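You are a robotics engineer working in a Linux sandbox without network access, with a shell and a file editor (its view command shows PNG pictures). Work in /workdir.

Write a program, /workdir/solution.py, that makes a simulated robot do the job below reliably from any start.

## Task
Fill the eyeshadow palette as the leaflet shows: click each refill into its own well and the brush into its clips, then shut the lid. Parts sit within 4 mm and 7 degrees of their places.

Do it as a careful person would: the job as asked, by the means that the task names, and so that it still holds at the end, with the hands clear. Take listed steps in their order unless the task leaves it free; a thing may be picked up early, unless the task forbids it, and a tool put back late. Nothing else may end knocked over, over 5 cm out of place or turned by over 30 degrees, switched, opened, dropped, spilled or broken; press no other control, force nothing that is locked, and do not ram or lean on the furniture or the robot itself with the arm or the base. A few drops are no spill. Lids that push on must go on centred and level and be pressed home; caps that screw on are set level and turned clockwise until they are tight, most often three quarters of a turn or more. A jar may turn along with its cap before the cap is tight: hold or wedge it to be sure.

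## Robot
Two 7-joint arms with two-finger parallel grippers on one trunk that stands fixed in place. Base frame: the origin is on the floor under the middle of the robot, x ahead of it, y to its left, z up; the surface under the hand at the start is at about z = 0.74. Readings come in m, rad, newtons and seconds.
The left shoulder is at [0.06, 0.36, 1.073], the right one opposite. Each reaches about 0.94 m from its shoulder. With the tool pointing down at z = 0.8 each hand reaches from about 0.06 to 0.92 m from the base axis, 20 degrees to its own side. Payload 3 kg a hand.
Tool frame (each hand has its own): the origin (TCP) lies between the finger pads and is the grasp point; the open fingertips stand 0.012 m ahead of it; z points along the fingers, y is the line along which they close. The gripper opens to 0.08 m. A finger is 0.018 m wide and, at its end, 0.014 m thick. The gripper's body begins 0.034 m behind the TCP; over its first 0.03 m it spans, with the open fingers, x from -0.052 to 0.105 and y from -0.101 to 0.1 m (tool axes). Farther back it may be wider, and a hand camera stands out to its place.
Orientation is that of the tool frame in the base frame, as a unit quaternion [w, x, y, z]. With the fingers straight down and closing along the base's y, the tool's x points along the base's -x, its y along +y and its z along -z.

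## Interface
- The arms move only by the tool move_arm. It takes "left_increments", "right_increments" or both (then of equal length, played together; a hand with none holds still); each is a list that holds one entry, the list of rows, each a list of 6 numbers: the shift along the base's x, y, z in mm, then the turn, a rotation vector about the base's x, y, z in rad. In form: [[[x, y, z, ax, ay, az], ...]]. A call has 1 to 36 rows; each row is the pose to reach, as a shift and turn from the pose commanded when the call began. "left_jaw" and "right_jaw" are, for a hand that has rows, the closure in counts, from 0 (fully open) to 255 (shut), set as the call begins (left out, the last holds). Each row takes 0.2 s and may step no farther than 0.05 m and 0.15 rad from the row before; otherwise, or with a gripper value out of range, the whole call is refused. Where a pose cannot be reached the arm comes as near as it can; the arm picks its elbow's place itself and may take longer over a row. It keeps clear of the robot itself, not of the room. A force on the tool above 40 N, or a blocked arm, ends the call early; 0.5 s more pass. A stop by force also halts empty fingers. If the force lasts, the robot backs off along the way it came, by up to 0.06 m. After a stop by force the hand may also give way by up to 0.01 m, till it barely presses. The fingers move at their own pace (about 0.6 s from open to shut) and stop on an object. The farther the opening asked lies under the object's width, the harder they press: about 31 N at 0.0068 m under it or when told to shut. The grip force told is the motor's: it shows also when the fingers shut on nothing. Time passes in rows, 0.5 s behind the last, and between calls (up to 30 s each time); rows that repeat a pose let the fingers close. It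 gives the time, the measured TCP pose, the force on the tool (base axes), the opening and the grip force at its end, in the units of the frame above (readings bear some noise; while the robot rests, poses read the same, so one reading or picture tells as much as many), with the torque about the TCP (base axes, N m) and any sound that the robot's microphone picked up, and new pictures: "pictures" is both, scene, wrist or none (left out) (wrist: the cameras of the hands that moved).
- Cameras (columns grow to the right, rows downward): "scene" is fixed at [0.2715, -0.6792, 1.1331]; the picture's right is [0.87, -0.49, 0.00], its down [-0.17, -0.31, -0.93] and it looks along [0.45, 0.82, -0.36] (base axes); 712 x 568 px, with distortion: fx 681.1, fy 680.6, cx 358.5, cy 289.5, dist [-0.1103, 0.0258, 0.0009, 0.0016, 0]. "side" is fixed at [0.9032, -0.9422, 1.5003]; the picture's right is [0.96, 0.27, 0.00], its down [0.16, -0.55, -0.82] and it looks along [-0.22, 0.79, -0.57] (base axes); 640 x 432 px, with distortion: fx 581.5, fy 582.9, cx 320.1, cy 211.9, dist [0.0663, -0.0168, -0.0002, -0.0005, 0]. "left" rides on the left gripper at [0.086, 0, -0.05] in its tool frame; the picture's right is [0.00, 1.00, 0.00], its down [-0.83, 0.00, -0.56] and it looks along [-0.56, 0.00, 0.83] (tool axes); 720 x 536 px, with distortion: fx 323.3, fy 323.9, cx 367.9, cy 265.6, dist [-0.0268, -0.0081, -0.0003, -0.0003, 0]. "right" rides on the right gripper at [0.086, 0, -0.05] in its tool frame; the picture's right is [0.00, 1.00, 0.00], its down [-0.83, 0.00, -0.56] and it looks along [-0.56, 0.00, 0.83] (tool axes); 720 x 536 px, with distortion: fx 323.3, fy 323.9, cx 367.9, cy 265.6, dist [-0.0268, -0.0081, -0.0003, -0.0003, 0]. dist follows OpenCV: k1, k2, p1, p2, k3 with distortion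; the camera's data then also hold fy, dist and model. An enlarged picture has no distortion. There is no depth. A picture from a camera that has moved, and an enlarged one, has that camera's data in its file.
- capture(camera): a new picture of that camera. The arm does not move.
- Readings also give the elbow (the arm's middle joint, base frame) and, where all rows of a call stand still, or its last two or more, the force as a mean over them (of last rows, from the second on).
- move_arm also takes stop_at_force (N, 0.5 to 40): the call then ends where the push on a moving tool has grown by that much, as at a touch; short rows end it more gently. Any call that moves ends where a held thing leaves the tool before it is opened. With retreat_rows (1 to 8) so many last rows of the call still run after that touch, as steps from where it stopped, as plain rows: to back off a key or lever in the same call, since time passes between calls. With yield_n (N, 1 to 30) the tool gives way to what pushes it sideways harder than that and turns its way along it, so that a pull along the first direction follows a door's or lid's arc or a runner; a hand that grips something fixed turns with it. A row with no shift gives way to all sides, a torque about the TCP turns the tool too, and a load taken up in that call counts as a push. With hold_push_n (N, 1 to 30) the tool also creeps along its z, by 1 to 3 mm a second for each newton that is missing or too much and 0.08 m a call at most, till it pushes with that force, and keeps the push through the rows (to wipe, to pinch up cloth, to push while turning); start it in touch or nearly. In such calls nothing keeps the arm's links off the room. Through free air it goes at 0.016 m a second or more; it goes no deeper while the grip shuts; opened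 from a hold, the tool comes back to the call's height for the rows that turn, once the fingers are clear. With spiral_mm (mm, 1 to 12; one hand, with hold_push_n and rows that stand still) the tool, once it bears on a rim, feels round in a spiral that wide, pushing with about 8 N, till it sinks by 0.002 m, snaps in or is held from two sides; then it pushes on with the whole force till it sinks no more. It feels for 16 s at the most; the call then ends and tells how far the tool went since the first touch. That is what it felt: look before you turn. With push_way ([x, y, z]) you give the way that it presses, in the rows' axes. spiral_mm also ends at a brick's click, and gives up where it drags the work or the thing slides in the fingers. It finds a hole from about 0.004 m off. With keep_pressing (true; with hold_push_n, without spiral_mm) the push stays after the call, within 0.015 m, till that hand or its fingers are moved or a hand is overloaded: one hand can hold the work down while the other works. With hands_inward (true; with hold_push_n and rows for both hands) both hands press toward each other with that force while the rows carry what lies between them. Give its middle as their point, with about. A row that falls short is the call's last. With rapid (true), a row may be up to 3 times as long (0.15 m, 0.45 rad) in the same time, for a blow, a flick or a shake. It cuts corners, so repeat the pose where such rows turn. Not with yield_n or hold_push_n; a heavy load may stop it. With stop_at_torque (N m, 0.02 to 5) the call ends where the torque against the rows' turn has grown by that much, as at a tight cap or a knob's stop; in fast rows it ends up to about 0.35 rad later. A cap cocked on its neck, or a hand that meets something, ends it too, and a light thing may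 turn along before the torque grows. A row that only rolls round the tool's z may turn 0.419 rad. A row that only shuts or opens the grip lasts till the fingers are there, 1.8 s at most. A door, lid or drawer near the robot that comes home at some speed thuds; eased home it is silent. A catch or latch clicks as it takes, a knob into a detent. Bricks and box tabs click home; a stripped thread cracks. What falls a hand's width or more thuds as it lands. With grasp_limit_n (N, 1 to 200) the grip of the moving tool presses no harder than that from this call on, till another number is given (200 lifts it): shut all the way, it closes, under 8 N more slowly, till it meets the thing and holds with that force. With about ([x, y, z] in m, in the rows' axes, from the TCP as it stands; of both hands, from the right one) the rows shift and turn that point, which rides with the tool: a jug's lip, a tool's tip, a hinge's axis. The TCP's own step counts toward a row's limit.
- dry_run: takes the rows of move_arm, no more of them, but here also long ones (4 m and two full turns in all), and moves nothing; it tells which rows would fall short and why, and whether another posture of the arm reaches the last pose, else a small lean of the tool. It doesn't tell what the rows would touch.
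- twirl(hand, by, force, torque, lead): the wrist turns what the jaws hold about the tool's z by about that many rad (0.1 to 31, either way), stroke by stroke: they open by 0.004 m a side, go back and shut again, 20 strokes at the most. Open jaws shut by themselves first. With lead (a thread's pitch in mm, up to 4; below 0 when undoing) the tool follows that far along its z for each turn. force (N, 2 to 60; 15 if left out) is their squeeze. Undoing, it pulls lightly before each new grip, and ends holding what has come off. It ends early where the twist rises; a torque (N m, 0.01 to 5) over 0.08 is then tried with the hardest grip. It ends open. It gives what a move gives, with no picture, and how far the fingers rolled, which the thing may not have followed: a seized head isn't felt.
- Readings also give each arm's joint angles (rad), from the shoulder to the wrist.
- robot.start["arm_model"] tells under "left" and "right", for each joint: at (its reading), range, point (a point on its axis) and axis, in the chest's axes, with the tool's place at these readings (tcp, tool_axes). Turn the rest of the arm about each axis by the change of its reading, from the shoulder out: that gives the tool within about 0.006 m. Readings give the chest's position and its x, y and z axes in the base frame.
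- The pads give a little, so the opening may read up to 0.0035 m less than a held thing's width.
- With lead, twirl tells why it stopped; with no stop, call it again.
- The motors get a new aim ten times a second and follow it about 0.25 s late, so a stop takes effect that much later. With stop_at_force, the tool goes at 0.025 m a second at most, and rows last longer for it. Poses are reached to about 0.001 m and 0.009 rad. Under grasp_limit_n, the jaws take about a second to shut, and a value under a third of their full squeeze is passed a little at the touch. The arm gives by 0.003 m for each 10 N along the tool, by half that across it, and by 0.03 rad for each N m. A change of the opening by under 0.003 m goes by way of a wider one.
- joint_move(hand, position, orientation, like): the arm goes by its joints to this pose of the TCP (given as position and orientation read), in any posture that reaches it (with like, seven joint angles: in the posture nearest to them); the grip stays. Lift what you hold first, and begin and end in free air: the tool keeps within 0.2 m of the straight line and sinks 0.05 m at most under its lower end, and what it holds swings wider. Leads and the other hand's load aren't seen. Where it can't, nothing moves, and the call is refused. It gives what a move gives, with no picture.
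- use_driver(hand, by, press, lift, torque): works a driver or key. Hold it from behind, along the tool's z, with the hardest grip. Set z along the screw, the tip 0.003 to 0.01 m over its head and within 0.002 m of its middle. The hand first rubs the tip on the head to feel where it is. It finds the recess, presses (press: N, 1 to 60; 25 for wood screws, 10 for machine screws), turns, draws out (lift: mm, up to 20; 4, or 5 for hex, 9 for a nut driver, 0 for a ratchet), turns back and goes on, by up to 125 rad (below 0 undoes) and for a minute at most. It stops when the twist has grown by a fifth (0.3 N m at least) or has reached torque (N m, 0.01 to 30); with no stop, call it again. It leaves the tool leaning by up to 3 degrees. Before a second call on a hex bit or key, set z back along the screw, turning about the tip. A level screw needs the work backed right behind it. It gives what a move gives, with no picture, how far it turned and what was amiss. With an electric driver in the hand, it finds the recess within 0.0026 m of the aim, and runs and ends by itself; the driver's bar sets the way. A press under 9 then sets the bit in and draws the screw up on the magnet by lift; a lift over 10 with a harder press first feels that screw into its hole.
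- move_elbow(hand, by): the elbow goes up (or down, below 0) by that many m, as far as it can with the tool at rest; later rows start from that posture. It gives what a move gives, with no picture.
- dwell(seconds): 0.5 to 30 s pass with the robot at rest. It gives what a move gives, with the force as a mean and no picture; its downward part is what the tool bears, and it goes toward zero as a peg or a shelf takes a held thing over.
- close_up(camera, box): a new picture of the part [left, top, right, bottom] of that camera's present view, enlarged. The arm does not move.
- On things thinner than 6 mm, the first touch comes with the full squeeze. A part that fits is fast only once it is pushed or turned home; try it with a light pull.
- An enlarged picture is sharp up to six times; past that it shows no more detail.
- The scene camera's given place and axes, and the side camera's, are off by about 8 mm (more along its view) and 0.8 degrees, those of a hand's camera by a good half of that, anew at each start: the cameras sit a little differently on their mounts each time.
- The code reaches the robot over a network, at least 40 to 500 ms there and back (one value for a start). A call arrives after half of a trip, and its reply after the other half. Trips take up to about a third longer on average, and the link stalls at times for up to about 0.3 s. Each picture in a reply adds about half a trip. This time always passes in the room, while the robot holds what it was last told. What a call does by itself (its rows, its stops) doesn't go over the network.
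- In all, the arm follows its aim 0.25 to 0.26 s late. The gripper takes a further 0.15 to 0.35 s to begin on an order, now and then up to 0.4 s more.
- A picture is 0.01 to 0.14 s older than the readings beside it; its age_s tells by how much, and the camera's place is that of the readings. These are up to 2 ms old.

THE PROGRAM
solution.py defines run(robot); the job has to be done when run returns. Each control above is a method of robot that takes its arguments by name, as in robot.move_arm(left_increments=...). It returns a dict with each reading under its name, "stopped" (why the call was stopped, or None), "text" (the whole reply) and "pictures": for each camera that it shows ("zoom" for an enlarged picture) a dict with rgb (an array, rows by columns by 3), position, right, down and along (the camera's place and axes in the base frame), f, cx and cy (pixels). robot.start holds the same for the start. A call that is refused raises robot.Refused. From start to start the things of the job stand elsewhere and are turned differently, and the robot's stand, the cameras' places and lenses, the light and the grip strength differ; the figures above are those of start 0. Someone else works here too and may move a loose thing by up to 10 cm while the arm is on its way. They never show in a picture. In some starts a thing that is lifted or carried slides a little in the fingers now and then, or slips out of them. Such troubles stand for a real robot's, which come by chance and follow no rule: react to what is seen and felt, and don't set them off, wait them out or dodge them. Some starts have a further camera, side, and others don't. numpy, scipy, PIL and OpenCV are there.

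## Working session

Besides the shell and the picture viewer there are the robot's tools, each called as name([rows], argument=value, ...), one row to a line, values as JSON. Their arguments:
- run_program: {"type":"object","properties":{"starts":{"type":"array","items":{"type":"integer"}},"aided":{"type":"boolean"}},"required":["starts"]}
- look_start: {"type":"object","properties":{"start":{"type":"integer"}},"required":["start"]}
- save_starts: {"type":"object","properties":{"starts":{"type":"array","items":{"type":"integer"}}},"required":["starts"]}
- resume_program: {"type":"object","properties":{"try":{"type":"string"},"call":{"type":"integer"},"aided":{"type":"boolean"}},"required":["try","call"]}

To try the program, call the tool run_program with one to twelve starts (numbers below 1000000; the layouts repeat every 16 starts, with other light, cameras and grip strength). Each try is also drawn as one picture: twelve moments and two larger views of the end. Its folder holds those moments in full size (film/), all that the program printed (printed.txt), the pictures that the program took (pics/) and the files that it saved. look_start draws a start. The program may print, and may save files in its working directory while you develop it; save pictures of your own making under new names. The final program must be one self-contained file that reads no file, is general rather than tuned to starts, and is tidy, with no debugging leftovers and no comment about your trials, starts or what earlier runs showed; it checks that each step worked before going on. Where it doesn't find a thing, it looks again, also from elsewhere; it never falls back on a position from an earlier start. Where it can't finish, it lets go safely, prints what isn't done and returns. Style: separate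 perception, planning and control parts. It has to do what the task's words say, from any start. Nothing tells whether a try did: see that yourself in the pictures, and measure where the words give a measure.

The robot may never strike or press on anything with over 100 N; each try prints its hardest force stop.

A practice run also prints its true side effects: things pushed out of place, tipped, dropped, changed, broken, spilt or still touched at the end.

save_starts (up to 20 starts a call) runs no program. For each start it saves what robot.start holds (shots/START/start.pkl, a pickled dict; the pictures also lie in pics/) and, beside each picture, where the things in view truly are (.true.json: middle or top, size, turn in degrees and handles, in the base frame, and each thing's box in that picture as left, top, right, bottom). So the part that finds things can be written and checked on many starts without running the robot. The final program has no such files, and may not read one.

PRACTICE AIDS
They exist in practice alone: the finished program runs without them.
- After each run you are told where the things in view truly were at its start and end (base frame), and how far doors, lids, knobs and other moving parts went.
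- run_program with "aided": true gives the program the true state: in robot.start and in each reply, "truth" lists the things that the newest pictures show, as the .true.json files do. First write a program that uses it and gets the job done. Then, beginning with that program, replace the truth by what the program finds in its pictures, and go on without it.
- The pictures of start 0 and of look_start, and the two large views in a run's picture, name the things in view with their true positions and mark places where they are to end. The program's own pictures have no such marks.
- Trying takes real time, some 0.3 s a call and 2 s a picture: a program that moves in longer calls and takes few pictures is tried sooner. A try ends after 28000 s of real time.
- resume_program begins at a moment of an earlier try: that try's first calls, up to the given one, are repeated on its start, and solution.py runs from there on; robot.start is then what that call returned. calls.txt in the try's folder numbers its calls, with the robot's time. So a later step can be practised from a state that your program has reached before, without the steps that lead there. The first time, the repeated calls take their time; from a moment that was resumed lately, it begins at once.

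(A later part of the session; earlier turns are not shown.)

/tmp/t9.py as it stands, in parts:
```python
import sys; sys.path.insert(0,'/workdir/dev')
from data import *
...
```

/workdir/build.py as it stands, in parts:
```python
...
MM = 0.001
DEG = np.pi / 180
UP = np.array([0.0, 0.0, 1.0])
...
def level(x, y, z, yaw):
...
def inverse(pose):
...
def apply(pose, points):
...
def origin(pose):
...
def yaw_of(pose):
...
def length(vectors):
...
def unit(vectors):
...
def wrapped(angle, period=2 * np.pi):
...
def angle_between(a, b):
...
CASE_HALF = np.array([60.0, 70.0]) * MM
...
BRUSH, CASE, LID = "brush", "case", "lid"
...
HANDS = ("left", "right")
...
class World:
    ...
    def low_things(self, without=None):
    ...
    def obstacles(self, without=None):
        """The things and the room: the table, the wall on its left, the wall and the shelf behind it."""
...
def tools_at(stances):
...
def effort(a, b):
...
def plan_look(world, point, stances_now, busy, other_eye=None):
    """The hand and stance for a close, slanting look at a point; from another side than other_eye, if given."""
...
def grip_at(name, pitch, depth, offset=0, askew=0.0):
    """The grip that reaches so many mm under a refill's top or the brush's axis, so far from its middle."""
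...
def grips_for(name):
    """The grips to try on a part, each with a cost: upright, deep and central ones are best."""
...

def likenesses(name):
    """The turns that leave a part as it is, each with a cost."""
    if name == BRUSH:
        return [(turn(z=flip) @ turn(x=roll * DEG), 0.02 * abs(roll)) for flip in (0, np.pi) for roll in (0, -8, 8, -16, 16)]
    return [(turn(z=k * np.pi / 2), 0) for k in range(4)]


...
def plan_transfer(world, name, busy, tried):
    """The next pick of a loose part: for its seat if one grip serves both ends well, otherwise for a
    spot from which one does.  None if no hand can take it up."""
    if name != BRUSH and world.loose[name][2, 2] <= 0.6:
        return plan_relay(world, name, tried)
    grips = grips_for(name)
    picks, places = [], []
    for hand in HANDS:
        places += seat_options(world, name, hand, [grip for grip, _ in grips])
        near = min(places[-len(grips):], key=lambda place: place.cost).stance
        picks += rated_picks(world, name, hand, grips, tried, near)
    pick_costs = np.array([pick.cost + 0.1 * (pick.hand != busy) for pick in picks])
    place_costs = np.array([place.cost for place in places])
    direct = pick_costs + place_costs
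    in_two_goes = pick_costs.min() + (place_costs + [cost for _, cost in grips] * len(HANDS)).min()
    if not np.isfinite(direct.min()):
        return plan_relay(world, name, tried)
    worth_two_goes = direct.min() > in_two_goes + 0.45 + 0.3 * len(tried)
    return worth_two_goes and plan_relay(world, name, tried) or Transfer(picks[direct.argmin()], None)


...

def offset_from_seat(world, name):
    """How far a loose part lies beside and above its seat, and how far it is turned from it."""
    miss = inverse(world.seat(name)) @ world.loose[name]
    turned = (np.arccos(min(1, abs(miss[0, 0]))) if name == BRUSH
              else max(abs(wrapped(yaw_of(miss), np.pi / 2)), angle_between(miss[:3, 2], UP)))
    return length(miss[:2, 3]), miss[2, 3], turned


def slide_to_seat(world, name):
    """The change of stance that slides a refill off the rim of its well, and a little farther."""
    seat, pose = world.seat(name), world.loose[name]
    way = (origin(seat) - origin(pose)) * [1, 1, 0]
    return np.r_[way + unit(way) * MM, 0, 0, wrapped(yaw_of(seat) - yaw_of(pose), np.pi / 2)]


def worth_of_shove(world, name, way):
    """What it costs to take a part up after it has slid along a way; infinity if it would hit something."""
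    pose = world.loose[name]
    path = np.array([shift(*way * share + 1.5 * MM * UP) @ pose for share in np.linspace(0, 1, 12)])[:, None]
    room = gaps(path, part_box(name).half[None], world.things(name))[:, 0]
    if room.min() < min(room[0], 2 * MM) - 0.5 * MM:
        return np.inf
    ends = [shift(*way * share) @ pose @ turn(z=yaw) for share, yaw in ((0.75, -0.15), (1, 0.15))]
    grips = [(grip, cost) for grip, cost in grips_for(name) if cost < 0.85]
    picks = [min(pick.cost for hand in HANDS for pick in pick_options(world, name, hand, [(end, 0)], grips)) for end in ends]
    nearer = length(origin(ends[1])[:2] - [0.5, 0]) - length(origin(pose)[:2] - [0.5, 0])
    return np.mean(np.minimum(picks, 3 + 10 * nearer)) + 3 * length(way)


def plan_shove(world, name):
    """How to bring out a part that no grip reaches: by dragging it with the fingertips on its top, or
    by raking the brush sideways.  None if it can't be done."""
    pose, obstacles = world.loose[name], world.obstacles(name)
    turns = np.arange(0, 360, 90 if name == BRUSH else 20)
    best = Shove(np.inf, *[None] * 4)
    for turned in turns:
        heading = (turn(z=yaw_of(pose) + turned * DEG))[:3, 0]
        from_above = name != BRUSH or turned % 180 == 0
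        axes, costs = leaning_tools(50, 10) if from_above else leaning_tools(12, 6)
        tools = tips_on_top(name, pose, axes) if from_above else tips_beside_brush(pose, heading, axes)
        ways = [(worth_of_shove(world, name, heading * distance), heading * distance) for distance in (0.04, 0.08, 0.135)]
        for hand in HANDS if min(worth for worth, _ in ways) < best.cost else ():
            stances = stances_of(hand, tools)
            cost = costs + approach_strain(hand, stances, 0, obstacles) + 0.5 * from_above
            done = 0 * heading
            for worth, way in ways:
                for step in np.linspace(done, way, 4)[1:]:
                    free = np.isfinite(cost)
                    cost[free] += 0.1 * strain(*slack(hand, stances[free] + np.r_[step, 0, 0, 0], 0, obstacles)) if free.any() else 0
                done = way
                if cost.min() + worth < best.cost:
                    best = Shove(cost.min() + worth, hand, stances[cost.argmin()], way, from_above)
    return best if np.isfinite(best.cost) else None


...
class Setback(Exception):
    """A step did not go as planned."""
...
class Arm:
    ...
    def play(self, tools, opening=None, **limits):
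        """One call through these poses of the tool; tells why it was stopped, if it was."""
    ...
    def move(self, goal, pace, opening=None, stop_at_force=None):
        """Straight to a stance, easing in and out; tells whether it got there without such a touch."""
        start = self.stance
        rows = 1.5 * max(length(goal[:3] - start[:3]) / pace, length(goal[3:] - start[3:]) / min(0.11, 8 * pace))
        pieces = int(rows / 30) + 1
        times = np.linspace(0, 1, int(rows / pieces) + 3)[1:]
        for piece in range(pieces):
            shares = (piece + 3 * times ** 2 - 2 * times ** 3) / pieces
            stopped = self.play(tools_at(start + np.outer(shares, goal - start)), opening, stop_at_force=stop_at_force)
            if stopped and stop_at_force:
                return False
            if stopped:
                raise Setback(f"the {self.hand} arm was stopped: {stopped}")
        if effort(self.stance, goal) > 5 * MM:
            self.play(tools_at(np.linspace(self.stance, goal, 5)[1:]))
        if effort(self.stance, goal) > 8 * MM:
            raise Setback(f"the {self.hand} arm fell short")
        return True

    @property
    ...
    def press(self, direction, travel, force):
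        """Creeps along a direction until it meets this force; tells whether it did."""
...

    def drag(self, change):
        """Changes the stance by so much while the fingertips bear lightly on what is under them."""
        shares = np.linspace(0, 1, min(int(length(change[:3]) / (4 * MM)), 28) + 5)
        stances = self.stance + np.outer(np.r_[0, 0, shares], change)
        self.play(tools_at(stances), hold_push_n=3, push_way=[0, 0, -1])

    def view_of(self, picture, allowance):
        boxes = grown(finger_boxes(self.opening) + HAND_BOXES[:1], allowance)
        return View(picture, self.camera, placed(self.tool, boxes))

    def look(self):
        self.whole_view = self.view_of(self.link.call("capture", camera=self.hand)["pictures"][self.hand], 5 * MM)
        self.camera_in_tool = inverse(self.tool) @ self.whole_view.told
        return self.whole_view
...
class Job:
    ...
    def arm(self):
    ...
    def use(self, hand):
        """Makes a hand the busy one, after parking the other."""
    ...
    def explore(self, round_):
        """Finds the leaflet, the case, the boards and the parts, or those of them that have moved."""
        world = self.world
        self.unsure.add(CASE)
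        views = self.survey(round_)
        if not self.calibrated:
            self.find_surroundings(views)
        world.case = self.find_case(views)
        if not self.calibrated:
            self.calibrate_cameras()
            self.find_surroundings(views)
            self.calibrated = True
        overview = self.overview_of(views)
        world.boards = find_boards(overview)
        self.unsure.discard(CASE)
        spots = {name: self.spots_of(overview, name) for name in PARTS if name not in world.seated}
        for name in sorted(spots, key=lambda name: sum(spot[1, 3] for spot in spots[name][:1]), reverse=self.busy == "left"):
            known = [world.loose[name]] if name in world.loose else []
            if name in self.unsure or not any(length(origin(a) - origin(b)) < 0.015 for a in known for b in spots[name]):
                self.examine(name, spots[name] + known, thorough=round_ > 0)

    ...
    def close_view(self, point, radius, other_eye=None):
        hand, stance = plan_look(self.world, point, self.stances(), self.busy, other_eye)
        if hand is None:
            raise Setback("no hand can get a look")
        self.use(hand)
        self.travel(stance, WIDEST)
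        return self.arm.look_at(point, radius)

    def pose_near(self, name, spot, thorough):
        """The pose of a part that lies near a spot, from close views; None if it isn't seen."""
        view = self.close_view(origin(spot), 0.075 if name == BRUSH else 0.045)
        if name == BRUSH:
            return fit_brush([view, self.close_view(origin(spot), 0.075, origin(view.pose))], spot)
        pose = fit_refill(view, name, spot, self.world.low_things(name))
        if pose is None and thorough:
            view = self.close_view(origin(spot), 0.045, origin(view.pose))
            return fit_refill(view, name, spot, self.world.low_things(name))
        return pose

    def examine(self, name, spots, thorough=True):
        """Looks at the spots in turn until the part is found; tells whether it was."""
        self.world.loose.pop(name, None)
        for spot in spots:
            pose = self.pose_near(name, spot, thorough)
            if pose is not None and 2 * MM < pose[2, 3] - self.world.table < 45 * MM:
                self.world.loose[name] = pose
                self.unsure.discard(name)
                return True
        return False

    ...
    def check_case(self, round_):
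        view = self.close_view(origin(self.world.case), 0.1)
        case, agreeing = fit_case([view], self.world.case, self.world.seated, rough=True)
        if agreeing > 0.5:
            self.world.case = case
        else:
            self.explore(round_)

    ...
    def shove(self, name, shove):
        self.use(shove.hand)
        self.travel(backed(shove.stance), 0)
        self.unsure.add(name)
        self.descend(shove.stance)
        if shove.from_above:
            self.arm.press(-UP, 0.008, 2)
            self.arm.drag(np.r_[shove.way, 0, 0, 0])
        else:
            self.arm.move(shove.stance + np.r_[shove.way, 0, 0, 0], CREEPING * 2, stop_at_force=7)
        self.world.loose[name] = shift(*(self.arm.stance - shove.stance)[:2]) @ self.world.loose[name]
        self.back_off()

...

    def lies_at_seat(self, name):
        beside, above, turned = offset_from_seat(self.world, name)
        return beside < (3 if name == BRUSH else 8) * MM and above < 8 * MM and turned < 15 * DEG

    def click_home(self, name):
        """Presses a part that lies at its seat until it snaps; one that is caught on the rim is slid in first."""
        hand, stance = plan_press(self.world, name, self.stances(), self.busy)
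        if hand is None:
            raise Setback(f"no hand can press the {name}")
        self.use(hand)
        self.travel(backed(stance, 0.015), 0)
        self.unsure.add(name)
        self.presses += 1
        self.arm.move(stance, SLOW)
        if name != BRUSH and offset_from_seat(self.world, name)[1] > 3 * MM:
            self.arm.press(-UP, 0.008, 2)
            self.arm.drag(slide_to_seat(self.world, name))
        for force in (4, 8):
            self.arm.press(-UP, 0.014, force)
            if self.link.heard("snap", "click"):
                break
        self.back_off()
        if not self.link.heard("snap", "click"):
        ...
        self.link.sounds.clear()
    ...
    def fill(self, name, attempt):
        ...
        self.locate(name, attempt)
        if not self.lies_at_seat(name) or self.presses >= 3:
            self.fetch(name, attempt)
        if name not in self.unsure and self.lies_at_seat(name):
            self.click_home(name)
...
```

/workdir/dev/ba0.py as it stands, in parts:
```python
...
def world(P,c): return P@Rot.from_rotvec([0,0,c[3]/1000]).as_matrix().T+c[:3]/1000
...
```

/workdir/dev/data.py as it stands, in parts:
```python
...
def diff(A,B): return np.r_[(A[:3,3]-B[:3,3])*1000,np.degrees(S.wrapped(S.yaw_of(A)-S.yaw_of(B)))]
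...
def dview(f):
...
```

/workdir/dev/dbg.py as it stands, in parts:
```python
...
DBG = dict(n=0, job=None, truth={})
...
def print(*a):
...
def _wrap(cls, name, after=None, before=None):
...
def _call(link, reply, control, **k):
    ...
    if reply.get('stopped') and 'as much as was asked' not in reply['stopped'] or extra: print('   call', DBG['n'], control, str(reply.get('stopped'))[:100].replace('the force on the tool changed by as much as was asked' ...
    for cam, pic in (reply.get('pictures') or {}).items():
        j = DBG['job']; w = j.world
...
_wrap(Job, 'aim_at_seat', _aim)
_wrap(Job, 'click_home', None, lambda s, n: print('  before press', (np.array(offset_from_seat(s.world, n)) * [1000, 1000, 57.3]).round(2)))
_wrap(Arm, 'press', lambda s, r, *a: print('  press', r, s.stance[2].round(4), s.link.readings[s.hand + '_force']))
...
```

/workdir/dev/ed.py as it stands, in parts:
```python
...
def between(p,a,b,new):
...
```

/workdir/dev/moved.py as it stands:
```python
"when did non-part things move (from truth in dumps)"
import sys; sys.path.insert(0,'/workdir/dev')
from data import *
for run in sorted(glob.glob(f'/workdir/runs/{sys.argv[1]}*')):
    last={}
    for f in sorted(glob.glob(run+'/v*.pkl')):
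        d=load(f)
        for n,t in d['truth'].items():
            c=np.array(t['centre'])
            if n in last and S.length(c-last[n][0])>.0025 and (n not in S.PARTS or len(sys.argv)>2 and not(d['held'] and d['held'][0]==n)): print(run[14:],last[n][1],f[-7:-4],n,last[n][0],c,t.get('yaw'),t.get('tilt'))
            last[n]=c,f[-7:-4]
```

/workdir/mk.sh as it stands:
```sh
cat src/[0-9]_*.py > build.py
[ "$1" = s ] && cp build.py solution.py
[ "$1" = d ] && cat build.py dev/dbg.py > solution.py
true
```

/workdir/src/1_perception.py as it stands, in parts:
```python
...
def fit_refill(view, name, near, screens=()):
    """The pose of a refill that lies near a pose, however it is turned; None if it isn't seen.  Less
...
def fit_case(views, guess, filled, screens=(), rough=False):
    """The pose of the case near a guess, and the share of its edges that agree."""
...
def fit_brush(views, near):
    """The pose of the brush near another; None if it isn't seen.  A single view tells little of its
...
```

```bash
cd /workdir; python3 - <<'E'
import sys; sys.path.insert(0,'/workdir/dev'); from ed import *
# planning
sub('p',"""    grips = grips_for(name)
    picks, places = [], []
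""","""    grips = [(grip, cost) for grip, cost in grips_for(name) if in_sight(grip)]
    picks, places = [], []
""")
sub('p',"""def likenesses(name):""","""def in_sight(grip):
    \"\"\"Whether the hand's camera is high enough over a part in this grip to measure it.\"\"\"
    return grip[0, 2] > -0.3


def likenesses(name):""")
between('p','def offset_from_seat(','def worth_of_shove(','''def offset_from_seat(world, name):
    """How far a loose part lies from its seat, along the seat's axes, and how far it is turned from it."""
    miss = inverse(world.seat(name)) @ world.loose[name]
    turned = (np.arccos(min(1, abs(miss[0, 0]))) if name == BRUSH
              else max(abs(wrapped(yaw_of(miss), np.pi / 2)), angle_between(miss[:3, 2], UP)))
    return origin(miss), turned


def lies_at_seat(world, name):
    """Whether a loose part needs no more than to be slid and pressed."""
    offset, turned = offset_from_seat(world, name)
    return length(offset[:2] / ((25, 3) if name == BRUSH else (8, 8))) < MM and offset[2] < 8 * MM and turned < 15 * DEG


def slide_to_seat(world, name):
    """The change of stance that centres the brush in its clips, or slides a refill off the rim of its
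    well and a little farther; None if there is no need."""
    seat, pose = world.seat(name), world.loose[name]
    offset, _ = offset_from_seat(world, name)
    if name == BRUSH:
        return np.r_[-offset[0] * seat[:3, 0], 0, 0, 0] if abs(offset[0]) > 2.5 * MM else None
    way = (origin(seat) - origin(pose)) * [1, 1, 0]
    return np.r_[way + unit(way) * MM, 0, 0, wrapped(yaw_of(seat) - yaw_of(pose), np.pi / 2)] if offset[2] > 3 * MM else None


''')
sub('p',"""    pose, obstacles = world.loose[name], world.obstacles(name)
    turns =""","""    pose, obstacles = world.loose[name], world.obstacles(name)
    if (np.abs(apply(inverse(world.case), origin(pose))[:2]) < CASE_HALF).all():
        return None
    turns =""")
# job
between('j','    def lies_at_seat(self','    def click_home(','')
sub('j',"if not self.lies_at_seat(name) or","if not lies_at_seat(self.world, name) or")
sub('j',"and self.lies_at_seat(name):","and lies_at_seat(self.world, name):")
sub('j',"""        if name != BRUSH and offset_from_seat(self.world, name)[1] > 3 * MM:
            self.arm.press(-UP, 0.008, 2)
            self.arm.drag(slide_to_seat(self.world, name))
""","""        slide = slide_to_seat(self.world, name)
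        if slide is not None:
            self.arm.drag(slide)
""")
sub('j',"""Presses a part that lies at its seat until it snaps; one that is caught on the rim is slid in first.""","""Presses a part that lies at its seat until it snaps; one that lies a little aside is slid in first.""")
sub('j',"""            self.arm.press(-UP, 0.008, 2)
            self.arm.drag(np.r_[shove.way, 0, 0, 0])
""","""            self.arm.drag(np.r_[shove.way, 0, 0, 0])
""")
sub('j',"""        hand, stance = plan_look(self.world, point, self.stances(), self.busy, other_eye)
        if hand is None:
            raise Setback("no hand can get a look")
        self.use(hand)
""","""        \"\"\"An enlarged picture of the surroundings of a point; None if no hand can get one.\"\"\"
        hand, stance = plan_look(self.world, point, self.stances(), self.busy, other_eye)
        if hand is None:
            return None
        self.use(hand)
""")
between('j','    def pose_near(','    def examine(','''    def pose_near(self, name, spot, thorough):
        """The pose of a part that lies near a spot, from close views; None if it isn't seen."""
        radius = 0.075 if name == BRUSH else 0.045
        view = self.close_view(origin(spot), radius)
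        if view is None:
            return None
        pose = None if name == BRUSH else fit_refill(view, name, spot, self.world.low_things(name))
        if name == BRUSH or pose is None and thorough:
            second = self.close_view(origin(spot), radius, origin(view.pose))
            return fit_brush([view, second], spot) if name == BRUSH else fit_refill(second, name, spot, self.world.low_things(name))
        return pose

''')
sub('j',"""        view = self.close_view(origin(self.world.case), 0.1)
        case, agreeing = fit_case([view], self.world.case, self.world.seated, rough=True)
""","""        view = self.close_view(origin(self.world.case), 0.1)
        case, agreeing = fit_case([view] if view else [], self.world.case, self.world.seated, rough=True)
""")
sub('j',"""self.examine(name, spots[name] + known, thorough=round_ > 0)""","""self.examine(name, spots[name] + known + [world.seat(name)] * bool(self.picks[name]), round_ > 0)""")
# control
between('c','    def drag(self','    def view_of(','''    def drag(self, change):
        """Sets the fingertips lightly on what is under them and changes the stance by so much, piece by
        piece; it ends early where they slip off."""
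        self.press(-UP, 0.008, 2)
        height = self.stance[2]
        pieces = int(length(change[:3]) / (25 * MM)) + 1
        for _ in range(pieces):
            stances = self.stance + np.outer(np.r_[0, np.linspace(0, 1, 9)] / pieces, change)
            self.play(tools_at(stances), hold_push_n=3, push_way=[0, 0, -1])
            if self.stance[2] < height - 3 * MM:
                break

''')
sub('c',"""            if stopped:
                raise Setback(f"the {self.hand} arm was stopped: {stopped}")
        if effort(self.stance, goal) > 5 * MM:
            self.play(tools_at(np.linspace(self.stance, goal, 5)[1:]))
        if effort(self.stance, goal) > 8 * MM:
            raise Setback(f"the {self.hand} arm fell short")
        return True
""","""            if stopped:
                raise Setback(f"the {self.hand} arm was stopped: {stopped}")
            if 5 * MM < effort(self.stance, stances[-1]) < 30 * MM:
                self.play(tools_at(np.linspace(self.stance, stances[-1], 5)[1:]))
            if effort(self.stance, stances[-1]) > 8 * MM:
                raise Setback(f"the {self.hand} arm fell short")
        return True
""")
sub('c',"""            shares = (piece + 3 * times ** 2 - 2 * times ** 3) / pieces
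            stopped = self.play(tools_at(start + np.outer(shares, goal - start)), opening, stop_at_force=stop_at_force)
""","""            stances = start + np.outer((piece + 3 * times ** 2 - 2 * times ** 3) / pieces, goal - start)
            stopped = self.play(tools_at(stances), opening, stop_at_force=stop_at_force)
""")
# debug
sub('d',"(np.array(offset_from_seat(s.world, n)) * [1000, 1000, 57.3]).round(2)","(offset_from_seat(s.world, n)[0] * 1000).round(2), round(offset_from_seat(s.world, n)[1] * 57.3, 1)")
sub('d',"""    for cam, pic in""","""    for h in HANDS:
        q = link.readings[h + '_joint angles']
        if (h + '_increments' in k or k.get('hand') == h) and abs(q[2]) > .6: print('   twist', DBG['n'], h, np.array(q), np.array(link.readings[h + '_position']), np.array(link.readings[h + '_elbow']))
    for cam, pic in""")
open('dev/dbg.py','a').write("""_wrap(Job, 'descend', lambda s, r, st: r or print('   met', (s.arm.stance - st) * 1000, s.link.readings[s.busy + '_force'], s.link.readings[s.busy + '_torque']))
""")
E
sh mk.sh; cat > /tmp/d.py <<'E'
import sys,time; sys.path.insert(0,'/workdir/dev')
from data import *
vs=[dview(f'runs/017_start31/v{n}.pkl')[0] for n in(260,262)]; near=S.level(.716,.041,.761,np.radians(-162))
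for x,y,z,a in((0,0,0,0),(5,4,-8,5),(-8,-6,-10,-8),(12,10,0,6),(-15,3,-10,10)):
    t=time.time(); p=S.fit_brush(vs,near@S.level(x/1e3,y/1e3,z/1e3,np.radians(a))); print(p if p is None else diff(p,near),round(time.time()-t,1))
for p in (-24,-16,0,24): print(p,S.in_sight(S.grip_at('pink',np.radians(p),9)),S.apply(S.inverse(S.grip_at('pink',np.radians(p),9)),S.EYE))
E
python3 /tmp/d.py; cat /tmp/t9.py | head -30
```

```text
[-0.29   0.7   -1.014 -0.428] 0.0
[-0.248  0.718 -1.063 -0.506] 0.2
[-0.247  0.727 -1.084 -0.416] 0.2
[-0.291  0.702 -1.018 -0.477] 0.2
[-0.269  0.722 -1.07  -0.296] 0.3
-24 False [-0.104  0.     0.023]
-16 True [-0.1    0.     0.036]
0 True [-0.086  0.     0.06 ]
24 True [-0.053  0.     0.093]
import sys; sys.path.insert(0,'/workdir/dev')
from data import *
import time
def desc(o):
    g=S.inverse(o.grip); return f"{o.hand[0]}(p{np.degrees(np.arctan2(-g[0,2],-g[2,2])):.0f} c{o.cost:.1f})"
def sim(w,n):
    o=f' {n[:3]}:'
    for k in range(5):
        w.lid_angles=[S.LID_OPEN]
        t0=time.time(); means,tr=S.choose_means(w,n,'left',[],[])
        if tr is None: o+='NONE'; break
        if means=='raise the lid': o+='LID '; w.lid_angles=[S.LID_RAISED]
        if means=='shove':
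            sh=tr
            o+=f'SHOVE({sh.hand[0]} c{sh.cost:.1f} {sh.way[:2]} lean{np.degrees(sh.stance[3:5]).round()} top{sh.from_above} {time.time()-t0:.0f}s)'; w.loose[n]=S.shift(*sh.way)@w.loose[n]; continue
        p=tr.pick; o+=desc(p)
        end=S.rest_options(w,n,p.hand,[p.grip],tr.attitudes,p.stance)[0] if tr.attitudes else S.seat_options(w,n,p.hand,[p.grip])[0]
        path=S.plan_path(end.hand,S.backed(p.stance),S.backed(end.stance),.032,w.obstacles(n),S.Box(p.grip,S.part_box(n).half))
        o+='!nopath' if path is None else (f'h{max(p[2] for p in path):.2f}' if max(p[2] for p in path)>.83 else '')
        if not tr.attitudes: break
        w.loose[n]=S.tools_at(end.stance)[0]@p.grip; o+=f'>z{w.loose[n][2,2]:.1f} '
    w.loose[n]=w.seat(n); h,st=S.plan_press(w,n,S.PARKED,'left')
    if h is None: o+='NOPRESS'
    elif S.length(st[3:5])>.1: o+=f'P{np.degrees(S.length(st[3:5])):.0f}'
    w.loose.pop(n); w.seated.append(n); return o
if __name__=='__main__':
  for s in (map(int,sys.argv[1:]) if sys.argv[1:] else sorted(DIRS)):
    w=world_for(s); w.wall=.6; t0=time.time()
    print(s,''.join(sim(w,n) for n in S.PARTS),round(time.time()-t0),flush=True)
```

```bash
cd /workdir; export OMP_NUM_THREADS=1 OPENBLAS_NUM_THREADS=1; (python3 /tmp/t9.py 16 17 18 19 20 21 22 23 > /tmp/o1 2>&1 & python3 /tmp/t9.py 24 25 26 27 28 29 30 31 > /tmp/o2 2>&1; wait); cat /tmp/o1 /tmp/o2 | cut -c1-330; sh mk.sh d
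```

```text
16  pur:l(p-8 c0.5) pin:r(p16 c1.0) cre:l(p-0 c0.4) tea:r(p-0 c0.2) bro:l(p-0 c0.5) ora:l(p-0 c0.4) bru:r(p-0 c0.9) 2
17  pur:l(p-0 c0.4) pin:r(p-0 c0.5) cre:l(p-0 c0.4) tea:r(p-0 c0.2) bro:l(p-0 c0.4) ora:l(p-0 c0.4) bru:l(p-0 c0.7) 2
18  pur:l(p-0 c0.5) pin:l(p-0 c0.4) cre:LID l(p-0 c0.2)h0.90>z1.0 l(p-0 c0.4) tea:r(p-0 c0.2) bro:l(p-0 c0.6) ora:l(p-0 c0.4) bru:l(p-0 c0.7) 5
19  pur:l(p-16 c0.7) pin:r(p-8 c0.9) cre:l(p-0 c0.4) tea:l(p-0 c0.2) bro:SHOVE(l c4.7 [-0.04  -0.005] lean[-20. -30.] topTrue 1s)SHOVE(l c1.4 [-0.078  0.018] lean[-20. -20.] topTrue 1s)l(p-0 c0.4) ora:l(p24 c1.3) bru:LID l(p-0 c1.8)h0.90>z1.0 l(p-0 c0.7) 6
20  pur:l(p-0 c0.2) pin:l(p-0 c0.4)h0.90 cre:l(p-0 c0.6) tea:r(p-0 c0.2)h0.90 bro:l(p-0 c0.4) ora:l(p-0 c0.4) bru:SHOVE(r c1.4 [ 0.014 -0.079] lean[ 0. -0.] topTrue 1s)r(p-0 c0.7)h0.90 3
21  pur:r(p-0 c0.2)P8 pin:r(p-0 c0.4) cre:l(p-0 c0.4) tea:r(p-0 c0.2) bro:l(p-0 c0.4) ora:l(p-0 c0.4) bru:r(p-0 c0.7) 2
22  pur:l(p-0 c0.2) pin:r(p-0 c0.4) cre:l(p-0 c0.4) tea:r(p-0 c0.2) bro:l(p-0 c0.4) ora:l(p-0 c0.4) bru:r(p-0 c0.7) 2
23  pur:l(p16 c1.1) pin:r(p-0 c0.4)P8 cre:LID l(p-0 c0.2)>z1.0 r(p-0 c0.4) tea:r(p-0 c0.2) bro:l(p-0 c0.4)h0.85 ora:l(p-0 c0.4)h0.90 bru:l(p-0 c0.8) 5
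24  pur:l(p-0 c0.2) pin:r(p8 c0.7) cre:l(p-0 c0.4) tea:l(p40 c1.3) bro:l(p40 c1.6)h0.90 ora:l(p-0 c0.4) bru:l(p-0 c0.9) 8
25  pur:l(p-8 c0.4)P8 pin:l(p-0 c0.4) cre:l(p-0 c0.4) tea:r(p-0 c0.2) bro:l(p-0 c0.4) ora:l(p-8 c0.8) bru:r(p-0 c0.7) 2
26  pur:l(p-0 c0.4) pin:r(p-8 c0.8) cre:l(p-0 c0.4) tea:r(p-0 c0.2) bro:l(p-0 c0.5) ora:l(p-0 c0.6) bru:r(p-0 c0.7) 2
27  pur:l(p-0 c0.2) pin:l(p-0 c0.4) cre:l(p-0 c0.4) tea:r(p-0 c0.5)h0.90 bro:l(p-0 c0.4) ora:l(p-0 c0.4) bru:r(p-0 c0.6) 2
28  pur:l(p-8 c0.5) pin:l(p-0 c0.5)h0.85 cre:l(p-0 c0.4) tea:r(p-0 c0.2)h0.85 bro:l(p-0 c0.4) ora:l(p32 c1.4) bru:l(p-0 c0.6) 6
29  pur:l(p-0 c0.2) pin:r(p-0 c0.2)h0.90>z1.0 l(p-0 c0.4) cre:l(p32 c1.5)P11 tea:r(p8 c0.5)h0.90 bro:SHOVE(l c2.1 [-0.079  0.011] lean[-10. -40.] topTrue 1s)l(p-0 c1.0) ora:l(p-0 c0.5) bru:r(p-16 c1.7)h0.90 4
30  pur:l(p-0 c0.2) pin:r(p16 c1.3) cre:l(p-0 c0.4) tea:r(p-0 c0.2)h0.85 bro:l(p-0 c0.4) ora:l(p-0 c0.4) bru:SHOVE(l c1.2 [-0.08  0.  ] lean[  0. -12.] topFalse 1s)l(p-0 c0.7) 5
31  pur:l(p16 c0.8)h0.90 pin:r(p-8 c0.6)P8 cre:l(p-0 c0.2)h0.85>z1.0 r(p-0 c0.4) tea:l(p-0 c0.3) bro:l(p-0 c0.4)h0.90 ora:SHOVE(l c1.2 [0.006 0.04 ] lean[-10.  10.] topTrue 1s)l(p-0 c0.4)h0.90 bru:r(p-0 c0.7) 3
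```

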